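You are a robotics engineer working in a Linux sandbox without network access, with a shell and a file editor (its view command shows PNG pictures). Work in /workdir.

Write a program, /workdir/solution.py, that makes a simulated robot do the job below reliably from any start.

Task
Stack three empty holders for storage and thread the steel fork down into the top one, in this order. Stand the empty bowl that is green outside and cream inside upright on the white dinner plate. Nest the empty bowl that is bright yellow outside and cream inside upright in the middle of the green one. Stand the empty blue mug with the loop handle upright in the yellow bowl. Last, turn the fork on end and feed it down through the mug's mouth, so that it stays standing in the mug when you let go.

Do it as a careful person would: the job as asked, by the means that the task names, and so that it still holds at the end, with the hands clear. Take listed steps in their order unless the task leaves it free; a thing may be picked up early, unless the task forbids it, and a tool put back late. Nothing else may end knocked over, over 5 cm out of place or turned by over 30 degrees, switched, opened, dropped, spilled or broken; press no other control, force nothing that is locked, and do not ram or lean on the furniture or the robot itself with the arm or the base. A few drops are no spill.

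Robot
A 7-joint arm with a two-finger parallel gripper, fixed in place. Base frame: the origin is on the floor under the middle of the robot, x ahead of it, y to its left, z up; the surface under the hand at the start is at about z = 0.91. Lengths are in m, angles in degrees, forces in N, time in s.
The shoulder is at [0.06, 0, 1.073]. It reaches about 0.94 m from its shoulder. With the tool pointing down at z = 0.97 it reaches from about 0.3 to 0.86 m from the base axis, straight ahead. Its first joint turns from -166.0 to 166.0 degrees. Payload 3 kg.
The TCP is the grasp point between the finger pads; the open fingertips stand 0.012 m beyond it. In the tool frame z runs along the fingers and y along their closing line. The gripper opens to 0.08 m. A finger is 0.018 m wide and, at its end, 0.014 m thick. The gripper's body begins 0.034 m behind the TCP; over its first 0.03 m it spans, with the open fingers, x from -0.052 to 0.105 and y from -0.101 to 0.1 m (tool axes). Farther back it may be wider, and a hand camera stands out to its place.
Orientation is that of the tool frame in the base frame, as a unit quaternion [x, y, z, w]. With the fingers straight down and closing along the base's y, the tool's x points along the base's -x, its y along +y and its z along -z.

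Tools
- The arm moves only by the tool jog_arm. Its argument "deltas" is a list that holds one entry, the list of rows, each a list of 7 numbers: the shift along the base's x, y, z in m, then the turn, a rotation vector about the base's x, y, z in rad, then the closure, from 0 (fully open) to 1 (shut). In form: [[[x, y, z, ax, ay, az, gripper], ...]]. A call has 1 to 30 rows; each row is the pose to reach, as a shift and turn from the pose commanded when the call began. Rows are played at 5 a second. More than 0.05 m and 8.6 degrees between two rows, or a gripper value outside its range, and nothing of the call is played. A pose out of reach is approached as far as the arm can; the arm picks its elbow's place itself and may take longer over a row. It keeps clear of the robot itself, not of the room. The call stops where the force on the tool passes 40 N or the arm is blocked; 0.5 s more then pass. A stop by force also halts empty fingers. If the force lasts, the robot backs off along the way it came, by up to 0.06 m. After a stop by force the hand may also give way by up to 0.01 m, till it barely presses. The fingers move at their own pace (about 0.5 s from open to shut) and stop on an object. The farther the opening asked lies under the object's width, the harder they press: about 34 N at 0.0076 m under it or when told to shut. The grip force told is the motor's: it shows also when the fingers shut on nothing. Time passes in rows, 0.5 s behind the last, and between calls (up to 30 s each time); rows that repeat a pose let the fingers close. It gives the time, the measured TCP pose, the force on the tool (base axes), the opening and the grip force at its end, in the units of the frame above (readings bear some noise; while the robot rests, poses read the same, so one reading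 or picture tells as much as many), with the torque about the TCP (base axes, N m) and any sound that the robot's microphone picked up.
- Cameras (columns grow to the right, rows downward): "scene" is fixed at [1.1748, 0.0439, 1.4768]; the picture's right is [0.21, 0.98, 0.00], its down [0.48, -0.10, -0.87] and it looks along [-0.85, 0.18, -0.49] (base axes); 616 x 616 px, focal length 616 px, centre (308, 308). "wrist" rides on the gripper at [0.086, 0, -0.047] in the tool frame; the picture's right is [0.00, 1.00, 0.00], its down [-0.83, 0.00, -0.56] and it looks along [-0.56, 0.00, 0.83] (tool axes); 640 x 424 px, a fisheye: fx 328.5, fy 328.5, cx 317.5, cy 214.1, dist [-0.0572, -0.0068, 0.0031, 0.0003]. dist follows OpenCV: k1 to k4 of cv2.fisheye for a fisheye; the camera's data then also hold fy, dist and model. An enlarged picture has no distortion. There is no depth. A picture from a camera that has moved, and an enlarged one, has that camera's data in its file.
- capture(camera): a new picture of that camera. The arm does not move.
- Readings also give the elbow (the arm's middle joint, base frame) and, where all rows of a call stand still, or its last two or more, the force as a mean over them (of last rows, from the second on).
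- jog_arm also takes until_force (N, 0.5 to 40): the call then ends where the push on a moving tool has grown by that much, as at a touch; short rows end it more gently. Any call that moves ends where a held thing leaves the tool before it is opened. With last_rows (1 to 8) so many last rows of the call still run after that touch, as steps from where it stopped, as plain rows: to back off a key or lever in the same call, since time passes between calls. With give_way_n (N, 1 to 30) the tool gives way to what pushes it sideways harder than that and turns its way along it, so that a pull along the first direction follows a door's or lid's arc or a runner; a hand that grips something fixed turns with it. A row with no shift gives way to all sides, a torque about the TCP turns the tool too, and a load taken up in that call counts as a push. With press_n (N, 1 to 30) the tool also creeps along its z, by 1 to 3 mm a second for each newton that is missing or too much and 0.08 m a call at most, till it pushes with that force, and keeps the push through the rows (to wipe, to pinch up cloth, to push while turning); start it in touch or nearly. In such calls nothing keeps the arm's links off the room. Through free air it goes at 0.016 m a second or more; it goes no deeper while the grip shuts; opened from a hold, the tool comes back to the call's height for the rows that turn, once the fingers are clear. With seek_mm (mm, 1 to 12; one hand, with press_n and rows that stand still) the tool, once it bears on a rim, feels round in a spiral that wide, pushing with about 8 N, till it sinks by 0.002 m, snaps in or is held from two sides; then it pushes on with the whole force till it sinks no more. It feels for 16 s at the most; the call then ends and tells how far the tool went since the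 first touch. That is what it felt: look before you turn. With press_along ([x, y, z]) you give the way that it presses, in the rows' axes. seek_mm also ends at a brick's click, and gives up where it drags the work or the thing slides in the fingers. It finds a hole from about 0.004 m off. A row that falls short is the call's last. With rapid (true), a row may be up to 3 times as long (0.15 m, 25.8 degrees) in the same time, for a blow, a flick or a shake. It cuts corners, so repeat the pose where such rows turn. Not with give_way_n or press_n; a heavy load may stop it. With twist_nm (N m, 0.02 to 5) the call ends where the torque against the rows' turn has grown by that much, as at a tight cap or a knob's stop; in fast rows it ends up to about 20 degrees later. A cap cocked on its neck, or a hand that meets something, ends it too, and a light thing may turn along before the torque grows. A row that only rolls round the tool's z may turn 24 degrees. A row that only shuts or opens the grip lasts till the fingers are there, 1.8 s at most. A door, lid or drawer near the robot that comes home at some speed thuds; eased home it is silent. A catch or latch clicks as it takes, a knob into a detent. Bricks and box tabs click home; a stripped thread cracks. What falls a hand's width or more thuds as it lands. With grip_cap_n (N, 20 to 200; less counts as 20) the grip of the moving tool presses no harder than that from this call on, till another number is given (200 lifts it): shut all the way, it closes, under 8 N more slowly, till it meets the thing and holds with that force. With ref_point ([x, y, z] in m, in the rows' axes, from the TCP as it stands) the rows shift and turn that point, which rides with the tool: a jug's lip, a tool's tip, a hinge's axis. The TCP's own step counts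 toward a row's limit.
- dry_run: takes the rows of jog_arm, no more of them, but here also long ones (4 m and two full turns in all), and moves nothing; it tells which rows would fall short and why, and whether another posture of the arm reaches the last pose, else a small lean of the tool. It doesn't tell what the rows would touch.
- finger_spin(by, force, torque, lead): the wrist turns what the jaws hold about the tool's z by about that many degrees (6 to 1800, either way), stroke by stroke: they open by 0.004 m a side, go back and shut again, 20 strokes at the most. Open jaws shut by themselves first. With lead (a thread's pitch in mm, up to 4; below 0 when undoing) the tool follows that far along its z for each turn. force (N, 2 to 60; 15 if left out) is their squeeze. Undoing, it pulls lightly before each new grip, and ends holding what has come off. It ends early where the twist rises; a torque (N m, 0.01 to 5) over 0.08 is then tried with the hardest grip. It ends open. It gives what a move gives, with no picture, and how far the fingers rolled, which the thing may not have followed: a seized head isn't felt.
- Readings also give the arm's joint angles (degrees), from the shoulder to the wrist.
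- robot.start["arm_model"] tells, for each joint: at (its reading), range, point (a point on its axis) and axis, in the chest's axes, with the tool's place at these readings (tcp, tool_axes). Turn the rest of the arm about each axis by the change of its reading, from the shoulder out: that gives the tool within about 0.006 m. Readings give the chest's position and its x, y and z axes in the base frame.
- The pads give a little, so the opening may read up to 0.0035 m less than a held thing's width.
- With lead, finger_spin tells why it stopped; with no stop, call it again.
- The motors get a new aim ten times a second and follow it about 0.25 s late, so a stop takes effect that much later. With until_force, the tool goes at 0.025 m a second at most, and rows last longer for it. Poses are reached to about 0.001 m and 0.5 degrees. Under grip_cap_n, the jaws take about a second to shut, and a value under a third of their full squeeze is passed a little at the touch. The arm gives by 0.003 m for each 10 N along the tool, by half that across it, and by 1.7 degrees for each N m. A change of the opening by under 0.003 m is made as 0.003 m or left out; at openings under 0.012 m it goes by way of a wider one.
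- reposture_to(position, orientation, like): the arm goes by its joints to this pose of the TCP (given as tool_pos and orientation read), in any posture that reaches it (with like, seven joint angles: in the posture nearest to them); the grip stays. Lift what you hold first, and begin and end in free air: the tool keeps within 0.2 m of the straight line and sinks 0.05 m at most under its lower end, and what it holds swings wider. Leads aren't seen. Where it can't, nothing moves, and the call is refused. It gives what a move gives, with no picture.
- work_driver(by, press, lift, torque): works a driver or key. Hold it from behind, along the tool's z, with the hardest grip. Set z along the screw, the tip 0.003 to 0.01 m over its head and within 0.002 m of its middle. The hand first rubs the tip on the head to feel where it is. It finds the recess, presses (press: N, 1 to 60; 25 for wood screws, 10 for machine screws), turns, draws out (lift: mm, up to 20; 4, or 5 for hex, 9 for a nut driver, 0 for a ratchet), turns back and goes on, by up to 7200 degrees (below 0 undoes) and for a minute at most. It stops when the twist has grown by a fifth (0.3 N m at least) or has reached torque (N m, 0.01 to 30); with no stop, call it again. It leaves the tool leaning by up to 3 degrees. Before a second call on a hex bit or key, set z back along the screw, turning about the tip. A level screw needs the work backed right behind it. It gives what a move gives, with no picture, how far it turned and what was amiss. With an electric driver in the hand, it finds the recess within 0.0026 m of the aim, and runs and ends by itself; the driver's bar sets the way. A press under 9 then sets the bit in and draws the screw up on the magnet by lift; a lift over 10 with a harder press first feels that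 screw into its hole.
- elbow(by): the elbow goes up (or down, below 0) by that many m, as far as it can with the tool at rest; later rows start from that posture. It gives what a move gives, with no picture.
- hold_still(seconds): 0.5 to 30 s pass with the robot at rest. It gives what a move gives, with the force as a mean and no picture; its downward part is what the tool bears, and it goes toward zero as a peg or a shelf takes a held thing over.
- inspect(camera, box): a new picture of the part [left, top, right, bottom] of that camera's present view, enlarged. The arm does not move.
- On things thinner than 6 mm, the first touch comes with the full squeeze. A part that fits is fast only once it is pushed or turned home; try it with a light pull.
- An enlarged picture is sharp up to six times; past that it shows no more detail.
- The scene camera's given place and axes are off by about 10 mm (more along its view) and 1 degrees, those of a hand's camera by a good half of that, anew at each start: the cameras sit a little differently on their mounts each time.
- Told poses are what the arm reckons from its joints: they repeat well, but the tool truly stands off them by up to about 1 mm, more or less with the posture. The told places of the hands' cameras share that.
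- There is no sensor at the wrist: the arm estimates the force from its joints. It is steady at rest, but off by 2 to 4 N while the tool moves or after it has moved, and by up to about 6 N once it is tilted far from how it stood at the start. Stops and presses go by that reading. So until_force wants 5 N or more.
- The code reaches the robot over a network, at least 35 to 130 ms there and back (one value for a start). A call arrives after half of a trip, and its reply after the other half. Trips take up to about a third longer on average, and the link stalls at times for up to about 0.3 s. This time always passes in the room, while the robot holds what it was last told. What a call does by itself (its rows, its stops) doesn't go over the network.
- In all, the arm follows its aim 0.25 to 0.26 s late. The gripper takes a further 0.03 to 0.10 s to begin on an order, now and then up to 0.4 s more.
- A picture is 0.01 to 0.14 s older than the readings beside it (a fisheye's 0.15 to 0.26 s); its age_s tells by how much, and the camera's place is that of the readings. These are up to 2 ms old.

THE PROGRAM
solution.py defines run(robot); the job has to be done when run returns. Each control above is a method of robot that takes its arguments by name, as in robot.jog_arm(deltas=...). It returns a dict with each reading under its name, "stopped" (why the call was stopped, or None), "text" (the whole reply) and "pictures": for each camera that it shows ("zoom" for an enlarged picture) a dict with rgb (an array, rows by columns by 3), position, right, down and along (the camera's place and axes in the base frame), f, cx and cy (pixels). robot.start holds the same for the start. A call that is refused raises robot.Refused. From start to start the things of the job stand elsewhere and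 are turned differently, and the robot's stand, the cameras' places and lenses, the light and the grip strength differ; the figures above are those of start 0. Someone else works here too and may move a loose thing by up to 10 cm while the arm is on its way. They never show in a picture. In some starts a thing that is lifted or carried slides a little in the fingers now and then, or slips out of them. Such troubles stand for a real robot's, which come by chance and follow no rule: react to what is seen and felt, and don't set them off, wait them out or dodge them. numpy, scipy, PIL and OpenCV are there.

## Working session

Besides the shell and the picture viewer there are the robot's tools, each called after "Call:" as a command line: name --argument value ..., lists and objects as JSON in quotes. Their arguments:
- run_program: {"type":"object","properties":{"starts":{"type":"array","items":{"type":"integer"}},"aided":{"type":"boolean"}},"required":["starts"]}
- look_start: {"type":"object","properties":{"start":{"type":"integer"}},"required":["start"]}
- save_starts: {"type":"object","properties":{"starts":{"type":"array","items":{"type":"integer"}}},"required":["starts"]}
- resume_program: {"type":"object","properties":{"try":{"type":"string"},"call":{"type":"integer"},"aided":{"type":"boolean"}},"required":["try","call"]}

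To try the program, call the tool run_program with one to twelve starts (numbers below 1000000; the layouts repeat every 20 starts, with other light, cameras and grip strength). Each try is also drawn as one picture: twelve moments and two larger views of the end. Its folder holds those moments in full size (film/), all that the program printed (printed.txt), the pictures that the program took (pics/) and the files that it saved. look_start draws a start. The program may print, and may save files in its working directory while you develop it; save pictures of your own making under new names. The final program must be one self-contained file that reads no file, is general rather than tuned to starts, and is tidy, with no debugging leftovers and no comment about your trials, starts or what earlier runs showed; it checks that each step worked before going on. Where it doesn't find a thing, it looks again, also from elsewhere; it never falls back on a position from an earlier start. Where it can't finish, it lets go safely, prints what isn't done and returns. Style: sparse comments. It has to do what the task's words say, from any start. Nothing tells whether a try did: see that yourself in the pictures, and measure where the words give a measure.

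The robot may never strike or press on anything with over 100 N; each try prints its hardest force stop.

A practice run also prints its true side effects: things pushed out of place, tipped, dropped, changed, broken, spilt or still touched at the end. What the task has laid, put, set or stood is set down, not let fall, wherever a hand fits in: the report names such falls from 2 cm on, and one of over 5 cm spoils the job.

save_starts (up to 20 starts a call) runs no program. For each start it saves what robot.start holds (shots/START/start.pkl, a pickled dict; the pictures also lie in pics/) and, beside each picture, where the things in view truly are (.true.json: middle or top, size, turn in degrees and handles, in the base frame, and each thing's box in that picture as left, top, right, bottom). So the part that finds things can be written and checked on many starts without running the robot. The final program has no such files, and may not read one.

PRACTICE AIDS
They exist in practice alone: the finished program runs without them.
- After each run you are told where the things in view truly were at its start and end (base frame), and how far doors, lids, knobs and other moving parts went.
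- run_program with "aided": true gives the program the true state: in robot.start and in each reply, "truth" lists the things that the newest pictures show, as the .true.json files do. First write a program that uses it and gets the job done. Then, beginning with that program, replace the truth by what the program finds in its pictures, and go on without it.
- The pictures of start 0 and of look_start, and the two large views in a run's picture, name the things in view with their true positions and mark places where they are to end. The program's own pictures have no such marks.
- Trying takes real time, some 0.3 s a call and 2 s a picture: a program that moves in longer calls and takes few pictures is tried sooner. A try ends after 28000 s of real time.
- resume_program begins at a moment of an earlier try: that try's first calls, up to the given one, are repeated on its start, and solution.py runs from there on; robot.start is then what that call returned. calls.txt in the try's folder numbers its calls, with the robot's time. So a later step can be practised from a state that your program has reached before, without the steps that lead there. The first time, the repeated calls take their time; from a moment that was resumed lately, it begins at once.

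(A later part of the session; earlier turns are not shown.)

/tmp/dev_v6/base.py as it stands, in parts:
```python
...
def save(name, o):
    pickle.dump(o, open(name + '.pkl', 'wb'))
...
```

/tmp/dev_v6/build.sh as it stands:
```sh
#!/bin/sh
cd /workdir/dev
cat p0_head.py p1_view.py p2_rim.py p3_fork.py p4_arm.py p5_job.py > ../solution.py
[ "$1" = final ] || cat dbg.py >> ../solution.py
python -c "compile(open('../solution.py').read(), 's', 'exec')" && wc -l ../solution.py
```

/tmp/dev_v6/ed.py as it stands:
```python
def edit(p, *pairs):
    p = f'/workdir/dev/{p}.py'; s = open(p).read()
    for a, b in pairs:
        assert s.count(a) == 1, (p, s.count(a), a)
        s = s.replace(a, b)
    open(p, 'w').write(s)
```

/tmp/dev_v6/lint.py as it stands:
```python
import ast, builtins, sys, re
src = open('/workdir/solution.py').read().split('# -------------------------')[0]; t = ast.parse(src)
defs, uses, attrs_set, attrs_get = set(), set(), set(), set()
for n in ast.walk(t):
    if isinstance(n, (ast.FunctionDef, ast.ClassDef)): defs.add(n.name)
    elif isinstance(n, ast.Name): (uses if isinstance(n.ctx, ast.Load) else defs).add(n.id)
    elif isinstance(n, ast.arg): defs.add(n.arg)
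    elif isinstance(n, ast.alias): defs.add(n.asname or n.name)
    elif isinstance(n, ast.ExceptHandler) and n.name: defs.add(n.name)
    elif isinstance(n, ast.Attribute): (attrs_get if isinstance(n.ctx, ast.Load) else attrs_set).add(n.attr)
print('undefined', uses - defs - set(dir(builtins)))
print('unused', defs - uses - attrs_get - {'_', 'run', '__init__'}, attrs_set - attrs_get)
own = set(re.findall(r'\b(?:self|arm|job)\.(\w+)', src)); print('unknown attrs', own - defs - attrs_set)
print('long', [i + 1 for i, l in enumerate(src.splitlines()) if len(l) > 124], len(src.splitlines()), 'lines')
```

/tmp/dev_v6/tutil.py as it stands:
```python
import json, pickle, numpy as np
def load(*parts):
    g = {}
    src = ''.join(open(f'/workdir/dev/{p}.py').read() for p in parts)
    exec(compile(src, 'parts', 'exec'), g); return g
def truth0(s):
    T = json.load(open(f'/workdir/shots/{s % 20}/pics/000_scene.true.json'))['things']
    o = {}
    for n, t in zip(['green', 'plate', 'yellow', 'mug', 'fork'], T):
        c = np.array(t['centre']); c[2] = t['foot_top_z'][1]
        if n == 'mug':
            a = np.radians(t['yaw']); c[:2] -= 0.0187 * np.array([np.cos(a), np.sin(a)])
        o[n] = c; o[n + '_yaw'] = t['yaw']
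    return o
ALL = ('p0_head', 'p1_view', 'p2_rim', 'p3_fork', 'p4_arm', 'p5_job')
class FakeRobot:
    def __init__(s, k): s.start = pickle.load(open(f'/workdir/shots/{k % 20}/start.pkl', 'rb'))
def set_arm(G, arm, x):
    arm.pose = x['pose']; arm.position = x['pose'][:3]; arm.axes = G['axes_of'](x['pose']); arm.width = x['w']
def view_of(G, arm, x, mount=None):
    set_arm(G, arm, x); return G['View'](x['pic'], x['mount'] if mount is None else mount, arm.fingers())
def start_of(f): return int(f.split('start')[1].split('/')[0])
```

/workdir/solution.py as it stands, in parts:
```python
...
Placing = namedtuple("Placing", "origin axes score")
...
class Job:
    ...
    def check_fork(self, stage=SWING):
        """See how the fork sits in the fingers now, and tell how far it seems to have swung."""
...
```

```bash
cd /workdir/dev && cat > /tmp/e.py <<'E'
import sys; sys.path.insert(0,'/workdir/dev')
from ed import edit
edit('p5_job',
('and tell how far it seems to have swung."""','and tell how far its tines seem to have swung up."""'),
('np.arcsin(abs(fork.axes[:, 0] @ self.fork.axes[:, 2]))','np.arcsin(fork.axes[:, 0] @ self.fork.axes[:, 2])'))
E
python /tmp/e.py; cat > t55.py <<'E'
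import sys, pickle, glob; sys.path.insert(0,'/workdir/dev')
from tutil import *
G = load(*ALL); globals().update(G)
for run in '038_start84 038_start87 038_start92 038_start93 038_start96 038_start97 052_start342'.split():
    L=pickle.load(open(f'/workdir/runs/{run}/log.pkl','rb')); j=Job(FakeRobot(start_of(run+'/'))); out=[]
    for e in L:
        if e['held']=='fork' and 'check_fork' in e['by']:
            v=view_of(G,j.arm,e); j.look=lambda: v; j.held='fork'; j.hold=Placing(*e['hold'],1); out.append(round(j.check_fork()))
    print(run,out)
E
python t55.py; sh build.sh final; python lint.py; cp -r /workdir/dev /tmp/dev_v7; cp ../solution.py /tmp/final_v7.py; cat p2_rim.py
```

```text
038_start84 [1, -1, 1, 48, -2, 0, 1, 1]
038_start87 [-1, 0, 1, 24, 3, 0, 1, 1]
038_start92 [2, -6, -5, 47, -2, 0, 1, 2]
038_start93 [4, 0, -1, 48, -4, -1, 1, 1]
038_start96 [4, -1, 1, 45, 3, 0, 1, 1]
038_start97 [2, 0, 1, 45, -1, -1, 1, 5]
052_start342 [1, 1, 0, -18, 0, 0, 0, -24, 2, 1, 0, -2]
1400 ../solution.py
undefined set()
unused set() set()
unknown attrs {'__dict__', 'inward'}
long [] 1400 lines
Edges = namedtuple("Edges", "angles pixels normals")
RIM_ANGLES = np.arange(0, 360, 3.0)


def rim_edges(view, name, centre, normal, reach):
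    """Edge pixels within reach (m) of a rim's outline, and the share of the rim that is in sight."""
    radius = SHAPES[name].seam
    points = circle(centre, normal, radius, RIM_ANGLES)
    pixels = view.pixels(points)
    along = unit(view.pixels(circle(centre, normal, radius, RIM_ANGLES + 0.5)) - pixels)
    across = along[:, ::-1] * [1, -1]
    across *= np.sign(((view.pixels(points + 0.01 * (points - centre)) - pixels) * across).sum(1))[:, None]
    span = np.maximum(reach * view.focal[0] / np.linalg.norm(points - view.position, axis=1), 2.5)
    steps = np.arange(-np.ceil(span.max()) - 3, np.ceil(span.max()) + 3.1, 0.5)
    lines = pixels[:, None] + steps[:, None] * across[:, None]
    values = view.read(view.rising(name), lines + np.arange(-2, 3)[:, None, None, None] * along[:, None]).mean(0)
    rise = np.zeros_like(values)
    rise[:, 3:-3] = (values[:, 6:] + values[:, 5:-1] - values[:, 1:-5] - values[:, :-6]) / 2
    if name != "plate":
        rise[:, 6:] *= 1 - view.read(view.tint[name], lines)[:, :-6]
    rise[(np.abs(steps) > span[:, None]) | (view.read(view.sight, lines) < 0.99)] = 0
    seen = view.read(view.sight, pixels) > 0.99
    rows, k = np.arange(len(rise)), rise.argmax(1).clip(1, len(steps) - 2)
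    before, peak, after = rise[rows, k - 1], rise[rows, k], rise[rows, k + 1]
    shift = steps[k] + 0.25 * (after - before) / np.maximum(2 * peak - before - after, 1e-6)
    good = seen & (peak > 0.012) & (before > 0) & (after > 0)
    return Edges(RIM_ANGLES[good], (pixels + shift[:, None] * across)[good], across[good]), seen.mean()


def misfit(view, name, centre, normal, edges):
    pixels = view.pixels(circle(centre, normal, SHAPES[name].seam, edges.angles))
    return ((pixels - edges.pixels) * edges.normals).sum(1)


Rim = namedtuple("Rim", "centre normal support edges")


def fit_rim(view, name, centre, normal=UP, free=False, reaches=(0.014, 0.006, 0.003, 0.0015)):
    """Fit a rim to the picture: sideways only, or with its height and tilt free too."""
    def placed(x):
        if not free:
            return centre + np.r_[x, 0], normal
        return centre + x[:3], unit(normal + np.r_[x[3:], 0] / SHAPES[name].seam)

    x = np.zeros(5 if free else 2)
    for reach in reaches:
        edges, in_sight = rim_edges(view, name, *placed(x), reach)
        if len(edges.angles) < 15:
            return None
        x = least_squares(lambda x: np.r_[misfit(view, name, *placed(x), edges), 30 * x], x,
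                          loss="cauchy", f_scale=max(0.7, 200 * reach), x_scale=0.001).x
    tolerance = max(1.2, 0.0007 * view.focal[0] / np.linalg.norm(centre - view.position))
    close = np.abs(misfit(view, name, *placed(x), edges)) < tolerance
    support = close.sum() / len(RIM_ANGLES) / max(in_sight, 0.4)
    return Rim(*placed(x), support, Edges(*(part[close] for part in edges)))


def ring_peaks(view, name, around, half, normal, count):
    """Places in a square with this normal where edges of the thing's colour form a ring of its size."""
    radius = SHAPES[name].seam
    cell = float(np.clip(1.4 * abs(view.position[2] - around[2]) / view.focal[0], 0.001, 0.0025))
    points = around + grid([0, 0], half + radius + 0.01, cell, 0) @ tipping(normal).T
    flat, seen = view.sample(view.rising(name), points)
    seen = cv2.erode(seen.astype(np.uint8), np.ones((7, 7)))
    flat = cv2.GaussianBlur(flat, (0, 0), 1.2)
    dx, dy = cv2.Sobel(flat, -1, 0, 1) / 8, cv2.Sobel(flat, -1, 1, 0) / 8
    size = np.hypot(dx, dy) + 1e-9
    strength = ramp(size, 0.002, 0.012) * seen
    slack = disc(round(0.003 / cell))
    m = round(radius / cell) + 1
    inner = points[m:-m, m:-m]
    n, votes, chances = len(inner), 0, 0
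    for x, y, _ in heading(np.arange(0, 360, 7.5)):
        i, j = m + round(x * radius / cell), m + round(y * radius / cell)
        part = np.s_[i:i + n, j:j + n]
        votes += cv2.dilate(strength[part] * ramp((dx[part] * x + dy[part] * y) / size[part], 0.85, 0.96), slack)
        chances += seen[part]
    score = cv2.GaussianBlur((votes / np.maximum(chances, 28) * within_reach(inner)).astype(np.float32), (0, 0), 1.5)
    peaks = []
    while len(peaks) < count and score.max() > 0.25:
        peaks.append(inner[np.unravel_index(score.argmax(), score.shape)])
        score[np.linalg.norm(inner - peaks[-1], axis=2) < 0.015] = 0
    return peaks


def looks_right(view, name, rim):
    """A pale inside, and for a vessel its own colour along the rim."""
    inside = np.vstack([circle(rim.centre, rim.normal, k * SHAPES[name].seam, RIM_ANGLES) for k in (0.85, 0.6, 0.3)])
    vivid, seen = view.sample(view.vivid, inside)
    if not seen.any() or np.percentile(vivid[seen], 70) > 0.18:
        return False
    if name == "plate":
        return rim.support > 0.6
    lines = rim.edges.pixels[:, None] + np.array([-4.0, 0, 1, 2, 3])[:, None] * rim.edges.normals[:, None]
    hues = {other: view.read(hue, lines) for other, hue in view.hue.items()}
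    gains = {other: np.percentile(h[:, 1:].max(1) - np.maximum(h[:, 0], 0), 75) for other, h in hues.items()}
    glare = view.read(view.rgb[..., 0], lines[:, 0]) > 245
    needed = {"green": 0.045, "yellow": 0.072, "mug": 0.085}[name] * (1 - 0.6 * glare.mean())
    return gains.pop(name) - max(0, *gains.values()) > needed


def find_rim(view, name, around, half, normal=UP, count=3):
    """The rim of a thing near the given point and about in the given plane, or None."""
    fits = [fit_rim(view, name, peak, normal, free=True, reaches=(0.008, 0.004, 0.002, 0.0015))
            for peak in ring_peaks(view, name, around, half, normal, count)]
    fits = [rim for rim in fits if rim and rim.support > 0.5 and len(rim.edges.angles) >= 30
            and abs((rim.centre - around) @ normal) < 0.025 and rim.normal @ normal > 0.9]
    fits.sort(key=lambda rim: -rim.support * len(rim.edges.angles))
    distinct = (rim for k, rim in enumerate(fits) if all(apart(rim.centre, better.centre) > 0.02 for better in fits[:k]))
    rim = next((rim for rim in distinct if looks_right(view, name, rim)), None)
    if not rim:
        return None
    ray = rim.centre - view.position
    distance = np.linalg.norm(ray)
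    if abs(rim.centre[2] - around[2]) < 0.004 + 0.02 * distance and tilt(rim.normal) < 2 + 8 * distance:
        level = fit_rim(view, name, view.position + ray * (around[2] - view.position[2]) / ray[2], reaches=(0.005, 0.003))
        return rim._replace(centre=level.centre, normal=UP) if level else rim
    return rim


def find_leaning(views, name, around):
    """The rim of a thing that leans on something near this place, as most of these views show it, or None."""
    def agreement(rim):
        edges = [rim_edges(view, name, rim.centre, rim.normal, 0.004)[0] for view in views]
        return sum(ramp(np.abs(misfit(view, name, rim.centre, rim.normal, e)), 4, 0).sum() for view, e in zip(views, edges))

    planes = [(np.r_[around[:2], COUNTER + height(name) + rise], unit(UP + slope * heading(side)))
              for rise, slope, side in combinations([0.005, 0.03], [0.35, 0.8], np.arange(0, 360, 45))]
    rims = [rim for view in views for centre, normal in planes if (rim := find_rim(view, name, centre, 0.1, normal, 1))]
    return max((rim for rim in rims if agreement(rim) > len(RIM_ANGLES)), key=agreement, default=None)


def find_fallen(views, around):
    """The rim of the mug if its blue wall shows it lying on its side near this place, or None."""
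    radius, half = MUG.profile[0][0], height("mug") / 2
    across, along = combinations(np.linspace(-0.054, 0.054, 28), np.linspace(-0.0625, 0.0625, 26)).T[..., None]
    wall = ((np.abs(across) < radius) & (np.abs(along) < half)).ravel()
    bulge = np.sqrt(np.maximum(radius ** 2 - across ** 2, 0))
    blues = {view: cv2.GaussianBlur(view.tint["mug"], (0, 0), 2) for view in views}

    def errors(x):
        axis, parts = unit(x[3:]), []
        for view, blue in blues.items():
            side = unit(np.cross(axis, view.position - x[:3]))
            value, seen = view.sample(blue, x[:3] + along * axis + across * side + bulge * np.cross(side, axis))
            parts.append(np.where(seen, value, 0.4) - wall)
        return np.concatenate(parts)

    def beige(end):
        """The foot is beige, the inside grey."""
        view = max(views, key=lambda view: unit(view.position - end.centre) @ end.normal)
        shown = ramp(unit(view.position - end.centre) @ end.normal, 0.1, 0.3)
        return shown * (np.median(view.sample(view.vivid, circle(end.centre, end.normal, 0.015, RIM_ANGLES))[0]) - 0.08)

    places = np.vstack([grid(around, 0.25, 0.01, COUNTER + z).reshape(-1, 3) for z in (0.04, 0.07, 0.1)])
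    middle = places[sum(view.sample(cv2.blur(blue, (51, 51)), places)[0] for view, blue in blues.items()).argmax()]
    fits = (least_squares(errors, np.r_[middle, half * heading(side)], x_scale=0.005) for side in (0, 45, 90, 135))
    best = min(fits, key=lambda fit: fit.cost)
    middle, axis = best.x[:3], unit(best.x[3:])
    if middle[2] < COUNTER + radius + 0.007 and abs(axis[2]) < 0.2:
        middle[2], axis = COUNTER + radius, unit(axis * [1, 1, 0])
    ends = [Rim(middle + half * normal, normal, 0, None) for normal in (axis, -axis)]
    return min(ends, key=beige) if np.mean(best.fun ** 2) < 0.18 and tilt(np.abs(axis)) > FALLEN else None


def search(view, name):
    """The rim of a thing on the counter, anywhere in a view, or None."""
    place = spot(view, name) if name in STEPS else None
    middle = np.r_[(view.position + 0.35 * view.axes[:, 2])[:2], COUNTER + height(name)]
    return (place is not None and find_rim(view, name, place, 0.03)) or find_rim(view, name, middle, 0.4)


def solid(name, rim, margin=0.002):
    """Points all over the outside of a thing."""
    return np.vstack([circle(rim.centre - depth * rim.normal, rim.normal, radius + margin, RIM_ANGLES[::3])
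                      for radius, depth in SHAPES[name].profile])


def slid(hold, droop, slide):
    """A held rim after it has drooped (degrees) and slid along the fingers."""
    turn = Rotation.from_euler("x", droop, degrees=True)
    return hold._replace(centre=turn.apply(hold.centre) + slide * UP, normal=turn.apply(hold.normal))


def fit_slide(view, name, hold, position, axes):
    """The droop and slide that best lay a held vessel's rim along the edge of its colour, and how well."""
    shape, gaps = SHAPES[name], (0.0007, 0.002, 0.005, 0.01)
    radii, depths = np.array(shape.profile).T
    spokes = heading(RIM_ANGLES[::2]) @ tipping(-hold.normal).T
    outer = np.vstack([hold.centre + np.interp(gap, depths, radii) * spokes - gap * hold.normal for gap in gaps])
    inner = np.vstack([hold.centre + (shape.seam - gap) * spokes for gap in gaps])
    outward = np.tile(spokes - np.tan(np.radians(shape.lean)) * hold.normal, (len(gaps), 1))
    options = combinations(np.arange(-30, 30.1), np.arange(-0.012, 0.036, 0.001))
    turns = (axes @ Rotation.from_euler("x", options[:, :1], degrees=True).as_matrix()).transpose(0, 2, 1)
    walls, mouths = (position + points @ turns + options[:, None, 1:] * axes[:, 2] for points in (outer, inner))
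    facing = (unit(view.position - walls) * (outward @ turns)).sum(-1) > 0.15
    (wall, wall_seen), (mouth, mouth_seen) = (view.sample(view.tint[name], points) for points in (walls, mouths))
    scores = mean_seen(wall - mouth, facing & wall_seen & mouth_seen, 0.2)
    return options[scores > scores.max() - 0.02].mean(0), scores.max()


def handle_side(views, rim):
    """The level direction in which the mug's handle points."""
    sides = heading(np.arange(0, 360, 4.0))
    loop = np.array([(0.052, 0.016), (0.063, 0.019), (0.071, 0.03), (0.073, 0.042), (0.068, 0.056)])
    points = rim.centre + (sides[:, None] * loop[:, :1] - UP * loop[:, 1:]) @ tipping(rim.normal).T
    blue, looks = 0.2, 0.5
    for view in views:
        tint, seen = view.without(solid("mug", rim)).sample(view.tint["mug"], points)
        blue, looks = blue + tint * seen, looks + seen
    scores = (blue / looks).mean(1)
    return sides[sum(np.roll(scores, k) for k in (-1, 0, 1)).argmax()]


def calibrate(sightings):
    """The hand camera's error on its mount, from rims that it saw from several sides."""
    names = sorted({name for _, name, _ in sightings})
    start = np.array([np.median([rim.centre for _, n, rim in sightings if n == name], 0) for name in names])
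    start[:, 2] = [COUNTER + height(name) for name in names]

    def errors(x):
        centres = dict(zip(names, start + np.pad(x[6:].reshape(-1, 2), ((0, 0), (0, 1)))))
        for view in {view for view, _, _ in sightings}:
            view.correct(x[:6])
        parts = [misfit(view, name, centres[name], UP, rim.edges) for view, name, rim in sightings]
        return np.concatenate(parts + [x[:3] / 0.006, x[3:6] / 0.012])

    x = np.zeros(6 + 2 * len(names))
    for scale in (3.0, 0.7):
        x = least_squares(errors, x, loss="cauchy", f_scale=scale, x_scale=0.001).x
    return x[:6]
```

Call:
run_program --starts '[500,501,502,503,504,505,506,507,508,509,510,511]'

```text
start 500: the program ran to its end; ended at 277 s after 128 calls; force stops 0; side effects: none; picture: runs/053_start500/film.png
truly, at the start (base frame, m): cereal bowl middle [0.386, 0.482, 0.944], turned 161.0 degrees; dinner plate middle [0.528, 0.252, 0.922], turned -45.0 degrees; cereal bowl middle [0.686, 0.12, 0.944], turned -45.0 degrees; mug middle [0.203, 0.384, 0.957], turned 134.0 degrees; fork middle [0.191, 0.536, 0.921], turned -137.0 degrees; cheese bowl middle [0.346, 0.714, 0.946], turned -45.0 degrees
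truly, at the end (base frame, m): cereal bowl middle [0.524, 0.255, 0.95], turned 163.0 degrees; dinner plate middle [0.528, 0.252, 0.922], turned -45.0 degrees; cereal bowl middle [0.521, 0.256, 0.975], turned -40.0 degrees; mug middle [0.515, 0.267, 1.001], turned 124.0 degrees; fork middle [0.552, 0.249, 1.041], turned 173.0 degrees
Trying again: the green bowl is no longer where it was

start 501: the program ran to its end; ended at 272 s after 124 calls; force stops 0; side effects: none; picture: runs/053_start501/film.png
truly, at the start (base frame, m): cereal bowl middle [0.44, 0.571, 0.944], turned 137.0 degrees; dinner plate middle [0.564, 0.359, 0.922], turned -45.0 degrees; cereal bowl middle [0.708, 0.125, 0.944], turned 137.0 degrees; mug middle [0.254, 0.524, 0.957], turned -10.0 degrees; fork middle [0.166, 0.721, 0.921], turned 26.0 degrees
truly, at the end (base frame, m): cereal bowl middle [0.567, 0.36, 0.95], turned 131.0 degrees; dinner plate middle [0.564, 0.357, 0.922], turned -45.0 degrees; cereal bowl middle [0.567, 0.359, 0.975], turned 138.0 degrees; mug middle [0.577, 0.356, 1.002], turned -19.0 degrees; fork middle [0.584, 0.38, 1.041], turned -137.0 degrees; ramekin middle [0.852, 0.322, 0.939], turned -45.0 degrees
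Trying again: the load slipped out of the fingers
Trying again: the yellow bowl is no longer where it was

start 502: the program ran to its end; ended at 281 s after 128 calls; force stops 0; side effects: none; picture: runs/053_start502/film.png
truly, at the start (base frame, m): cereal bowl middle [0.361, 0.632, 0.944], turned -133.0 degrees; dinner plate middle [0.457, 0.303, 0.922], turned -43.0 degrees; cereal bowl middle [0.627, 0.097, 0.944], turned 4.0 degrees; mug middle [0.18, 0.545, 0.957], turned 133.0 degrees; fork middle [0.173, 0.774, 0.921], turned -32.0 degrees
truly, at the end (base frame, m): cereal bowl middle [0.455, 0.305, 0.95], turned -131.0 degrees; dinner plate middle [0.457, 0.303, 0.922], turned -43.0 degrees; cereal bowl middle [0.455, 0.308, 0.975], turned 4.0 degrees; mug middle [0.448, 0.318, 1.001], turned 124.0 degrees; fork middle [0.437, 0.32, 1.041], turned -39.0 degrees
truly, parts that move: top worktop unit drawer slides from 0 (shut) to 475 (open) mm: 0 at the start, 0 to 0 on the way, 0 at the end
Trying again: the yellow bowl is no longer where it was

start 503: the program ran to its end; ended at 260 s after 120 calls; force stops 0; side effects: none; picture: runs/053_start503/film.png
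truly, at the start (base frame, m): cereal bowl middle [0.661, 0.168, 0.944], turned 21.0 degrees; dinner plate middle [0.552, -0.095, 0.922], turned -90.0 degrees; cereal bowl middle [0.502, -0.359, 0.944], turned -23.0 degrees; mug middle [0.452, 0.135, 0.957], turned 45.0 degrees; fork middle [0.437, 0.369, 0.921], turned -114.0 degrees
truly, at the end (base frame, m): cereal bowl middle [0.555, -0.092, 0.95], turned 14.0 degrees; dinner plate middle [0.552, -0.095, 0.922], turned -90.0 degrees; cereal bowl middle [0.553, -0.09, 0.975], turned 5.0 degrees; mug middle [0.561, -0.081, 1.001], turned 48.0 degrees; fork middle [0.561, -0.07, 1.042], turned -111.0 degrees
Trying again: the load slipped out of the fingers
Trying again: the fork is no longer where it was

start 504: the program ran to its end; ended at 231 s after 100 calls; force stops 0; side effects: none; picture: runs/053_start504/film.png
truly, at the start (base frame, m): cereal bowl middle [0.39, 0.546, 0.944], turned -132.0 degrees; dinner plate middle [0.493, 0.288, 0.922], turned -45.0 degrees; cereal bowl middle [0.622, 0.079, 0.944], turned 137.0 degrees; mug middle [0.205, 0.427, 0.957], turned 91.0 degrees; fork middle [0.059, 0.607, 0.921], turned -107.0 degrees; ramekin middle [0.781, 0.251, 0.939], turned -45.0 degrees
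truly, at the end (base frame, m): cereal bowl middle [0.494, 0.289, 0.95], turned -124.0 degrees; dinner plate middle [0.493, 0.288, 0.922], turned -45.0 degrees; cereal bowl middle [0.494, 0.289, 0.975], turned 146.0 degrees; mug middle [0.494, 0.301, 1.002], turned 93.0 degrees; fork middle [0.505, 0.31, 1.042], turned -103.0 degrees

start 505: the program ran to its end; ended at 290 s after 136 calls; force stops 0; side effects: none; picture: runs/053_start505/film.png
truly, at the start (base frame, m): cereal bowl middle [0.363, 0.602, 0.944], turned 147.0 degrees; dinner plate middle [0.474, 0.342, 0.922], turned -146.0 degrees; cereal bowl middle [0.653, 0.166, 0.944], turned -137.0 degrees; mug middle [0.232, 0.513, 0.957], turned -60.0 degrees; fork middle [0.141, 0.675, 0.921], turned -173.0 degrees; ramekin middle [0.781, 0.322, 0.939], turned -45.0 degrees
truly, at the end (base frame, m): cereal bowl middle [0.476, 0.341, 0.95], turned 154.0 degrees; dinner plate middle [0.474, 0.342, 0.922], turned -145.0 degrees; cereal bowl middle [0.477, 0.34, 0.975], turned -130.0 degrees; mug middle [0.483, 0.329, 1.002], turned -57.0 degrees; fork middle [0.453, 0.329, 1.042], turned 36.0 degrees
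Trying again: the mug is no longer where it was

start 506: the program ran to its end; ended at 262 s after 117 calls; force stops 0; side effects: none; picture: runs/053_start506/film.png
truly, at the start (base frame, m): cereal bowl middle [0.316, 0.568, 0.944], turned -80.0 degrees; dinner plate middle [0.526, 0.354, 0.922], turned -44.0 degrees; cereal bowl middle [0.605, 0.068, 0.944], turned 141.0 degrees; mug middle [0.188, 0.409, 0.957], turned 28.0 degrees; fork middle [0.157, 0.597, 0.921], turned -134.0 degrees; ramekin middle [0.746, 0.286, 0.939], turned -45.0 degrees
truly, at the end (base frame, m): cereal bowl middle [0.528, 0.354, 0.95], turned -125.0 degrees; dinner plate middle [0.526, 0.354, 0.922], turned -44.0 degrees; cereal bowl middle [0.531, 0.355, 0.975], turned 136.0 degrees; mug middle [0.541, 0.361, 1.002], turned 27.0 degrees; fork middle [0.543, 0.373, 1.042], turned -135.0 degrees; ramekin middle [0.746, 0.286, 0.939], turned -45.0 degrees
Trying again: the fork is no longer where it was

start 507: the program ran to its end; ended at 220 s after 99 calls; force stops 0; side effects: none; picture: runs/053_start507/film.png
truly, at the start (base frame, m): cereal bowl middle [0.412, 0.53, 0.944], turned -49.0 degrees; dinner plate middle [0.528, 0.252, 0.922], turned -45.0 degrees; cereal bowl middle [0.658, 0.017, 0.944], turned -48.0 degrees; mug middle [0.304, 0.382, 0.957], turned -88.0 degrees; fork middle [0.139, 0.507, 0.921], turned 60.0 degrees
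truly, at the end (base frame, m): cereal bowl middle [0.53, 0.251, 0.95], turned -61.0 degrees; dinner plate middle [0.528, 0.252, 0.922], turned -45.0 degrees; cereal bowl middle [0.528, 0.251, 0.975], turned -56.0 degrees; mug middle [0.526, 0.239, 1.001], turned -94.0 degrees; fork middle [0.501, 0.246, 1.041], turned 26.0 degrees

start 508: the program ran to its end; ended at 266 s after 123 calls; force stops 0; side effects: none; picture: runs/053_start508/film.png
truly, at the start (base frame, m): cereal bowl middle [0.403, 0.448, 0.944], turned 133.0 degrees; dinner plate middle [0.528, 0.253, 0.922], turned -45.0 degrees; cereal bowl middle [0.698, 0.072, 0.944], turned 45.0 degrees; mug middle [0.26, 0.357, 0.957], turned -85.0 degrees; fork middle [0.098, 0.516, 0.921], turned 105.0 degrees
truly, at the end (base frame, m): cereal bowl middle [0.528, 0.252, 0.95], turned 125.0 degrees; dinner plate middle [0.528, 0.253, 0.922], turned -45.0 degrees; cereal bowl middle [0.527, 0.25, 0.975], turned 51.0 degrees; mug middle [0.526, 0.238, 1.001], turned -87.0 degrees; fork middle [0.499, 0.243, 1.04], turned 28.0 degrees
truly, parts that move: top worktop unit drawer slides from 0 (shut) to 475 (open) mm: 0 at the start, 0 to 0 on the way, 0 at the end

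start 509: the program ran to its end; ended at 257 s after 120 calls; force stops 0; side effects: none; picture: runs/053_start509/film.png
truly, at the start (base frame, m): cereal bowl middle [0.385, 0.561, 0.944], turned 143.0 degrees; dinner plate middle [0.554, 0.387, 0.922], turned -140.0 degrees; cereal bowl middle [0.691, 0.159, 0.944], turned -45.0 degrees; mug middle [0.217, 0.46, 0.957], turned 95.0 degrees; fork middle [0.188, 0.74, 0.921], turned -34.0 degrees
truly, at the end (base frame, m): cereal bowl middle [0.554, 0.388, 0.95], turned 138.0 degrees; dinner plate middle [0.554, 0.387, 0.922], turned -140.0 degrees; cereal bowl middle [0.553, 0.389, 0.975], turned -35.0 degrees; mug middle [0.549, 0.4, 1.002], turned 100.0 degrees; fork middle [0.537, 0.406, 1.041], turned -57.0 degrees
truly, parts that move: top worktop unit drawer slides from 0 (shut) to 475 (open) mm: 0 at the start, 0 to 0 on the way, 0 at the end

start 510: the program ran to its end; ended at 219 s after 100 calls; force stops 0; side effects: none; picture: runs/053_start510/film.png
truly, at the start (base frame, m): cereal bowl middle [0.41, 0.543, 0.944], turned 144.0 degrees; dinner plate middle [0.54, 0.265, 0.922], turned 136.0 degrees; cereal bowl middle [0.72, 0.068, 0.944], turned 8.0 degrees; mug middle [0.248, 0.412, 0.957], turned -148.0 degrees; fork middle [0.128, 0.565, 0.921], turned 29.0 degrees
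truly, at the end (base frame, m): cereal bowl middle [0.539, 0.264, 0.95], turned 148.0 degrees; dinner plate middle [0.54, 0.265, 0.922], turned 136.0 degrees; cereal bowl middle [0.54, 0.262, 0.975], turned 12.0 degrees; mug middle [0.528, 0.256, 1.001], turned -148.0 degrees; fork middle [0.526, 0.291, 1.039], turned -64.0 degrees

start 511: the program ran to its end; ended at 243 s after 111 calls; force stops 0; side effects: none; picture: runs/053_start511/film.png
truly, at the start (base frame, m): cereal bowl middle [0.306, 0.54, 0.944], turned 49.0 degrees; dinner plate middle [0.458, 0.323, 0.922], turned -45.0 degrees; cereal bowl middle [0.612, 0.007, 0.944], turned 44.0 degrees; mug middle [0.203, 0.399, 0.957], turned -168.0 degrees; fork middle [0.073, 0.609, 0.921], turned 32.0 degrees
truly, at the end (base frame, m): cereal bowl middle [0.459, 0.323, 0.95], turned 55.0 degrees; dinner plate middle [0.458, 0.323, 0.922], turned -45.0 degrees; cereal bowl middle [0.46, 0.323, 0.975], turned 50.0 degrees; mug middle [0.448, 0.321, 1.001], turned -169.0 degrees; fork middle [0.456, 0.35, 1.04], turned -71.0 degrees
truly, parts that move: top worktop unit drawer slides from 0 (shut) to 475 (open) mm: 0 at the start, 0 to 0 on the way, 0 at the end; second worktop unit drawer slides from 0 (shut) to 475 (open) mm: 0 at the start, 0 to 0 on the way, 0 at the end
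Trying again: the mug is no longer where it was
```

```bash
cd /workdir && cat dev/ends.py; ls runs/053_start500 runs/053_start500/film
```

```text
import sys,glob
from PIL import Image, ImageDraw
fs=sorted(glob.glob(f'/workdir/runs/{sys.argv[1]}_*'))
im=Image.new('RGB',(380*4,380*((len(fs)+3)//4)))
for i,f in enumerate(fs):
    p=Image.open(sorted(glob.glob(f+'/film/*'))[-1]).convert('RGB').resize((380,380),Image.LANCZOS)
    ImageDraw.Draw(p).text((4,4),f.split('start')[1],fill=(255,0,0))
    im.paste(p,(380*(i%4),380*(i//4)))
im.save('/tmp/a.png')
runs/053_start500:
calls.txt
film
film.png
pics
printed.txt
solution.py

runs/053_start500/film:
00_0s.png
01_25s.png
02_65s.png
03_83s.png
04_103s.png
05_117s.png
06_142s.png
07_160s.png
08_187s.png
09_220s.png
10_248s.png
11_277s.png
```

Call:
run_program --starts '[512,513,514,515,516,517,518,519,535,555,542,549]'

```text
start 512: the program ran to its end; ended at 227 s after 101 calls; force stops 0; side effects: none; picture: runs/054_start512/film.png
truly, at the start (base frame, m): cereal bowl middle [0.407, 0.494, 0.944], turned -52.0 degrees; dinner plate middle [0.528, 0.252, 0.922], turned -45.0 degrees; cereal bowl middle [0.694, -0.022, 0.944], turned -87.0 degrees; mug middle [0.26, 0.357, 0.957], turned 19.0 degrees; fork middle [0.158, 0.472, 0.921], turned 60.0 degrees
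truly, at the end (base frame, m): cereal bowl middle [0.53, 0.256, 0.95], turned -64.0 degrees; dinner plate middle [0.528, 0.252, 0.922], turned -45.0 degrees; cereal bowl middle [0.532, 0.256, 0.975], turned -74.0 degrees; mug middle [0.543, 0.261, 1.002], turned 20.0 degrees; fork middle [0.543, 0.275, 1.043], turned -124.0 degrees

start 513: the program ran to its end; ended at 233 s after 101 calls; force stops 0; side effects: none; picture: runs/054_start513/film.png
truly, at the start (base frame, m): cereal bowl middle [0.375, 0.587, 0.944], turned -45.0 degrees; dinner plate middle [0.559, 0.352, 0.922], turned 125.0 degrees; cereal bowl middle [0.728, 0.059, 0.944], turned -67.0 degrees; mug middle [0.269, 0.48, 0.957], turned 43.0 degrees; fork middle [0.128, 0.692, 0.921], turned -5.0 degrees
truly, at the end (base frame, m): cereal bowl middle [0.559, 0.354, 0.95], turned -73.0 degrees; dinner plate middle [0.559, 0.352, 0.922], turned 125.0 degrees; cereal bowl middle [0.559, 0.354, 0.975], turned -70.0 degrees; mug middle [0.567, 0.364, 1.001], turned 48.0 degrees; fork middle [0.563, 0.375, 1.042], turned -104.0 degrees; ramekin middle [0.817, 0.286, 0.939], turned -45.0 degrees
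truly, parts that move: top worktop unit drawer slides from 0 (shut) to 475 (open) mm: 0 at the start, 0 to 0 on the way, 0 at the end

start 514: the program ran to its end; ended at 350 s after 177 calls; force stops 0; side effects: none; picture: runs/054_start514/film.png
truly, at the start (base frame, m): cereal bowl middle [0.375, 0.587, 0.944], turned -45.0 degrees; dinner plate middle [0.515, 0.4, 0.922], turned -48.0 degrees; cereal bowl middle [0.617, 0.135, 0.944], turned 85.0 degrees; mug middle [0.257, 0.467, 0.957], turned -10.0 degrees; fork middle [0.134, 0.694, 0.921], turned -99.0 degrees
truly, at the end (base frame, m): cereal bowl middle [0.515, 0.403, 0.95], turned 25.0 degrees; dinner plate middle [0.517, 0.398, 0.922], turned -48.0 degrees; cereal bowl middle [0.517, 0.401, 0.975], turned 85.0 degrees; mug middle [0.528, 0.399, 1.002], turned -8.0 degrees; fork middle [0.535, 0.39, 1.042], turned 154.0 degrees
Trying again: the load slipped out of the fingers
Trying again: the load slipped out of the fingers
Trying again: the load slipped out of the fingers
Trying again: the load slipped out of the fingers

start 515: the program ran to its end; ended at 286 s after 135 calls; force stops 0; side effects: none; picture: runs/054_start515/film.png
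truly, at the start (base frame, m): cereal bowl middle [0.424, 0.632, 0.944], turned -64.0 degrees; dinner plate middle [0.528, 0.394, 0.922], turned -45.0 degrees; cereal bowl middle [0.669, 0.103, 0.944], turned 133.0 degrees; mug middle [0.262, 0.512, 0.957], turned -35.0 degrees; fork middle [0.21, 0.783, 0.921], turned 141.0 degrees
truly, at the end (base frame, m): cereal bowl middle [0.531, 0.394, 0.95], turned -69.0 degrees; dinner plate middle [0.528, 0.394, 0.922], turned -45.0 degrees; cereal bowl middle [0.532, 0.395, 0.975], turned 131.0 degrees; mug middle [0.542, 0.387, 1.001], turned -34.0 degrees; fork middle [0.554, 0.394, 1.041], turned 174.0 degrees
Trying again: the load slipped out of the fingers

start 516: the program ran to its end; ended at 236 s after 106 calls; force stops 0; side effects: none; picture: runs/054_start516/film.png
truly, at the start (base frame, m): cereal bowl middle [0.4, 0.585, 0.944], turned 148.0 degrees; dinner plate middle [0.528, 0.323, 0.922], turned -45.0 degrees; cereal bowl middle [0.637, 0.073, 0.944], turned 51.0 degrees; mug middle [0.243, 0.488, 0.957], turned 142.0 degrees; fork middle [0.19, 0.577, 0.921], turned 52.0 degrees
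truly, at the end (base frame, m): cereal bowl middle [0.527, 0.325, 0.95], turned 141.0 degrees; dinner plate middle [0.528, 0.323, 0.922], turned -45.0 degrees; cereal bowl middle [0.528, 0.327, 0.975], turned 46.0 degrees; mug middle [0.518, 0.334, 1.002], turned 141.0 degrees; fork middle [0.506, 0.33, 1.042], turned -19.0 degrees
truly, parts that move: top worktop unit drawer slides from 0 (shut) to 475 (open) mm: 0 at the start, 0 to 0 on the way, 0 at the end; left pan cupboard door turns from 0 (shut) to 108 (open) degrees: 0 at the start, 0 to 0 on the way, 0 at the end
Trying again: the fork is no longer where it was

start 517: the program ran to its end; ended at 217 s after 103 calls; force stops 0; side effects: none; picture: runs/054_start517/film.png
truly, at the start (base frame, m): cereal bowl middle [0.39, 0.615, 0.944], turned 132.0 degrees; dinner plate middle [0.564, 0.359, 0.922], turned -45.0 degrees; cereal bowl middle [0.73, 0.195, 0.944], turned -129.0 degrees; mug middle [0.244, 0.5, 0.957], turned -180.0 degrees; fork middle [0.176, 0.595, 0.921], turned 54.0 degrees
truly, at the end (base frame, m): cereal bowl middle [0.565, 0.359, 0.95], turned 92.0 degrees; dinner plate middle [0.564, 0.359, 0.922], turned -45.0 degrees; cereal bowl middle [0.563, 0.36, 0.975], turned -125.0 degrees; mug middle [0.55, 0.361, 1.001], turned 177.0 degrees; fork middle [0.543, 0.36, 1.042], turned 1.0 degrees

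start 518: the program ran to its end; ended at 293 s after 143 calls; force stops 0; side effects: none; picture: runs/054_start518/film.png
truly, at the start (base frame, m): cereal bowl middle [0.441, 0.561, 0.944], turned -138.0 degrees; dinner plate middle [0.528, 0.323, 0.922], turned -45.0 degrees; cereal bowl middle [0.674, 0.114, 0.944], turned -41.0 degrees; mug middle [0.222, 0.449, 0.957], turned -30.0 degrees; fork middle [0.258, 0.545, 0.921], turned -37.0 degrees
truly, at the end (base frame, m): cereal bowl middle [0.528, 0.324, 0.95], turned -138.0 degrees; dinner plate middle [0.528, 0.323, 0.922], turned -45.0 degrees; cereal bowl middle [0.527, 0.325, 0.975], turned -49.0 degrees; mug middle [0.537, 0.32, 1.002], turned -36.0 degrees; fork middle [0.55, 0.329, 1.043], turned 168.0 degrees
truly, parts that move: left pan cupboard door turns from 0 (shut) to 108 (open) degrees: 0 at the start, 0 to 0 on the way, 0 at the end
Trying again: the load slipped out of the fingers
Trying again: the load slipped out of the fingers
Trying again: the load slipped out of the fingers

start 519: the program ran to its end; ended at 273 s after 124 calls; force stops 0; side effects: none; picture: runs/054_start519/film.png
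truly, at the start (base frame, m): cereal bowl middle [0.351, 0.612, 0.944], turned -158.0 degrees; dinner plate middle [0.475, 0.3, 0.922], turned -42.0 degrees; cereal bowl middle [0.655, 0.093, 0.944], turned -134.0 degrees; mug middle [0.194, 0.713, 0.957], turned 135.0 degrees; fork middle [0.088, 0.704, 0.921], turned -40.0 degrees
truly, at the end (base frame, m): cereal bowl middle [0.472, 0.3, 0.95], turned 162.0 degrees; dinner plate middle [0.475, 0.3, 0.922], turned -41.0 degrees; cereal bowl middle [0.471, 0.303, 0.975], turned -151.0 degrees; mug middle [0.463, 0.313, 1.001], turned 129.0 degrees; fork middle [0.451, 0.314, 1.041], turned -29.0 degrees
truly, parts that move: top worktop unit drawer slides from 0 (shut) to 475 (open) mm: 0 at the start, 0 to 0 on the way, 0 at the end; second worktop unit drawer slides from 0 (shut) to 475 (open) mm: 0 at the start, 0 to 0 on the way, 0 at the end

start 535: the program ran to its end; ended at 265 s after 122 calls; force stops 0; side effects: none; picture: runs/054_start535/film.png
truly, at the start (base frame, m): cereal bowl middle [0.424, 0.632, 0.944], turned -64.0 degrees; dinner plate middle [0.528, 0.394, 0.922], turned -45.0 degrees; cereal bowl middle [0.669, 0.104, 0.944], turned 133.0 degrees; mug middle [0.262, 0.512, 0.957], turned -35.0 degrees; fork middle [0.21, 0.783, 0.921], turned 141.0 degrees
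truly, at the end (base frame, m): cereal bowl middle [0.528, 0.395, 0.95], turned -83.0 degrees; dinner plate middle [0.528, 0.394, 0.922], turned -45.0 degrees; cereal bowl middle [0.525, 0.396, 0.975], turned 127.0 degrees; mug middle [0.536, 0.389, 1.001], turned -34.0 degrees; fork middle [0.547, 0.395, 1.041], turned 172.0 degrees
truly, parts that move: top worktop unit drawer slides from 0 (shut) to 475 (open) mm: 0 at the start, 0 to 0 on the way, 0 at the end; left pan cupboard door turns from 0 (shut) to 108 (open) degrees: 0 at the start, 0 to 0 on the way, 0 at the end

start 555: the program ran to its end; ended at 280 s after 128 calls; force stops 0; side effects: none; picture: runs/054_start555/film.png
truly, at the start (base frame, m): cereal bowl middle [0.424, 0.632, 0.944], turned -64.0 degrees; dinner plate middle [0.528, 0.394, 0.922], turned -45.0 degrees; cereal bowl middle [0.669, 0.103, 0.944], turned 133.0 degrees; mug middle [0.262, 0.512, 0.957], turned -35.0 degrees; fork middle [0.21, 0.783, 0.921], turned 141.0 degrees
truly, at the end (base frame, m): cereal bowl middle [0.532, 0.398, 0.95], turned -93.0 degrees; dinner plate middle [0.528, 0.394, 0.922], turned -45.0 degrees; cereal bowl middle [0.531, 0.396, 0.975], turned 127.0 degrees; mug middle [0.541, 0.39, 1.001], turned -34.0 degrees; fork middle [0.553, 0.4, 1.041], turned -180.0 degrees
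Trying again: the green bowl is no longer where it was

start 542: the program ran to its end; ended at 253 s after 116 calls; force stops 0; side effects: none; picture: runs/054_start542/film.png
truly, at the start (base frame, m): cereal bowl middle [0.361, 0.632, 0.944], turned -133.0 degrees; dinner plate middle [0.457, 0.303, 0.922], turned -43.0 degrees; cereal bowl middle [0.627, 0.097, 0.944], turned 4.0 degrees; mug middle [0.18, 0.545, 0.957], turned 133.0 degrees; fork middle [0.173, 0.774, 0.921], turned -32.0 degrees
truly, at the end (base frame, m): cereal bowl middle [0.454, 0.303, 0.95], turned -157.0 degrees; dinner plate middle [0.458, 0.303, 0.922], turned -43.0 degrees; cereal bowl middle [0.455, 0.302, 0.975], turned 28.0 degrees; mug middle [0.447, 0.311, 1.001], turned 128.0 degrees; fork middle [0.435, 0.309, 1.041], turned -27.0 degrees
Trying again: the fork is no longer where it was

start 549: the program ran to its end; ended at 262 s after 121 calls; force stops 0; side effects: none; picture: runs/054_start549/film.png
truly, at the start (base frame, m): cereal bowl middle [0.385, 0.561, 0.944], turned 143.0 degrees; dinner plate middle [0.554, 0.387, 0.922], turned -140.0 degrees; cereal bowl middle [0.691, 0.159, 0.944], turned -45.0 degrees; mug middle [0.217, 0.46, 0.957], turned 95.0 degrees; fork middle [0.188, 0.74, 0.921], turned -34.0 degrees
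truly, at the end (base frame, m): cereal bowl middle [0.553, 0.39, 0.95], turned 126.0 degrees; dinner plate middle [0.554, 0.387, 0.922], turned -140.0 degrees; cereal bowl middle [0.55, 0.391, 0.975], turned -35.0 degrees; mug middle [0.547, 0.402, 1.001], turned 101.0 degrees; fork middle [0.534, 0.406, 1.041], turned -56.0 degrees
```

```bash
cd /workdir && cat > dev/ends2.py <<'E'
import sys,glob,json,numpy as np
from PIL import Image, ImageDraw
fs=sorted(f for r in sys.argv[1:] for f in glob.glob(f'/workdir/runs/{r}_*'))
im=Image.new('RGB',(260*6,260*((len(fs)+5)//6)))
for i,f in enumerate(fs):
    p=Image.open(sorted(glob.glob(f+'/film/*'))[-1]).convert('RGB'); a=np.array(p).astype(int)
    r,g,b=a[...,0],a[...,1],a[...,2]
    import cv2
    green=cv2.blur(((g>r+18)&(g>b+18)).astype(np.float32),(31,15)); yel=cv2.blur(((r>b+70)&(g>b+55)).astype(np.float32),(31,15)); blue=cv2.blur(((b>r+35)&(b>g+20)).astype(np.float32),(15,15))
    s=green*np.roll(yel,14,0)*np.roll(blue,34,0); y,x=np.unravel_index(s.argmax(),s.shape)
    q=p.crop((x-85,y-130,x+85,y+40)).resize((260,260),Image.LANCZOS)
    ImageDraw.Draw(q).text((4,4),f.split('start')[1],fill=(255,0,0)); im.paste(q,(260*(i%6),260*(i//6)))
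im.save('/tmp/a.png')
E
python dev/ends2.py 053 054
```

```text
(no output)
```

View /tmp/a.png

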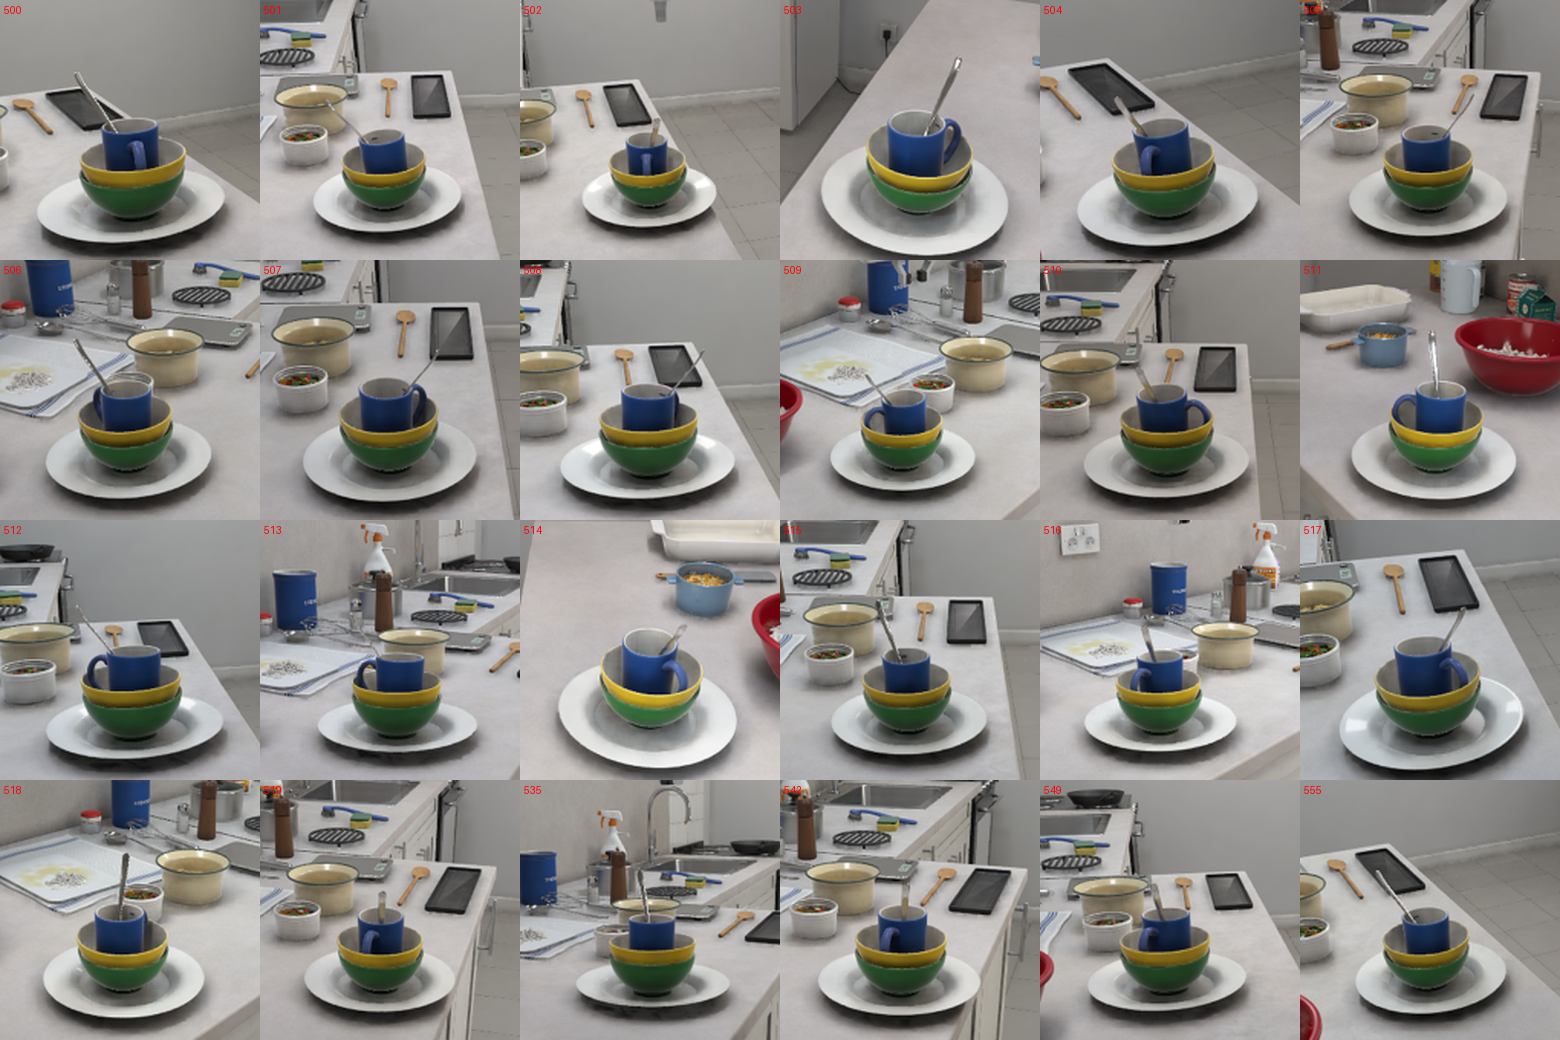

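```bash
cd /workdir && head -30 runs/054_start514/calls.txt | cut -c1-220; echo ...; cat runs/05[34]_*/calls.txt | sed -E 's/[0-9.]+//g' | cut -c1-110 | sort | uniq -c | sort -rn | head -20; cmp solution.py /tmp/final_v7.py && cmp solution.py runs/054_start549/solution.py && echo same; grep -nE "#" solution.py | cut -c1-170; grep -nE "open\(|truth|pickle|import |print\(" solution.py
```

```text
1 3.0 s jog_arm
2 3.1 s capture
3 7.1 s jog_arm
4 7.2 s capture
5 11.8 s jog_arm
6 11.8 s capture
7 16.7 s jog_arm
8 21.2 s jog_arm
9 22.1 s elbow
10 22.1 s capture
11 25.8 s jog_arm
12 25.8 s capture
13 29.4 s jog_arm
14 29.5 s capture
15 53.4 s jog_arm
16 53.4 s capture
17 59.0 s jog_arm
18 59.1 s capture
19 63.1 s jog_arm
20 63.2 s capture
21 66.0 s jog_arm
22 67.6 s jog_arm
23 67.7 s capture
24 71.0 s jog_arm
25 72.6 s jog_arm
26 74.0 s jog_arm
27 75.1 s jog_arm
28 77.5 s jog_arm
29 77.6 s capture
30 81.3 s jog_arm
...
   1824   s jog_arm
   1023   s capture
     36   s elbow
same
20:# profile: (radius, depth under the rim) down the outside; seam: radius at which the colour begins;
21:# tilt: the most that counts as upright; wall, lean and bite: where, how slanted and how deep the rim is pinched
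27:FALLEN = 50  # the tilt from which the mug counts as lying on its side
32:# rise: from the plate's foot to the stacked rim; slack: how far off the middle of `within` it may stand
542:# The fork as it lies: distance from its middle towards the tines, half width, height
666:SAFE = 1.09  # a hand at this height passes over the dishes
750:        self.limits[0] = -135, 135  # the robot's column stands behind
751:        self.limits[3, 0] = 30  # the elbow is straight well before its stop
862:PINCH = np.array([-0.008, 0.0, 0.0105])  # the corner of the pads, about which a held fork can swing
864:# Grips on the fork: camera towards the tines (1) or the handle (-1), pitch, place along it
868:# How a vessel was taken: its rim in the tool frame, what fit_slide made of that, and its handle's side
910:    # Looking
1040:    # Checking
1073:    # Moving
1120:        slack = 0.003 + (SHAPES[self.held].bite if self.held in SHAPES else 0.02)  # how far it can slide and be held
1165:    # Bowls and mug
1235:            centre -= 0.005 * heading(yaw + self.taken.handle)  # leaves room for the handle
1275:    # Fork
1316:        view.sight *= cv2.dilate(view.tint["mug"], disc(3)) < 0.5  # the mug's wall may hide the tines
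5:from collections import namedtuple
6:from contextlib import suppress
7:from copy import copy
8:from functools import cached_property
10:import cv2
11:import numpy as np
12:from scipy.interpolate import RegularGridInterpolator
13:from scipy.ndimage import distance_transform_edt
14:from scipy.optimize import least_squares
15:from scipy.spatial.transform import Rotation
1386:                print(f"Trying again: {trouble}")
1400:        print(f"Not done: {', '.join(TITLES[name] for name in ORDER[len(job.done):])} ({reason})")
```

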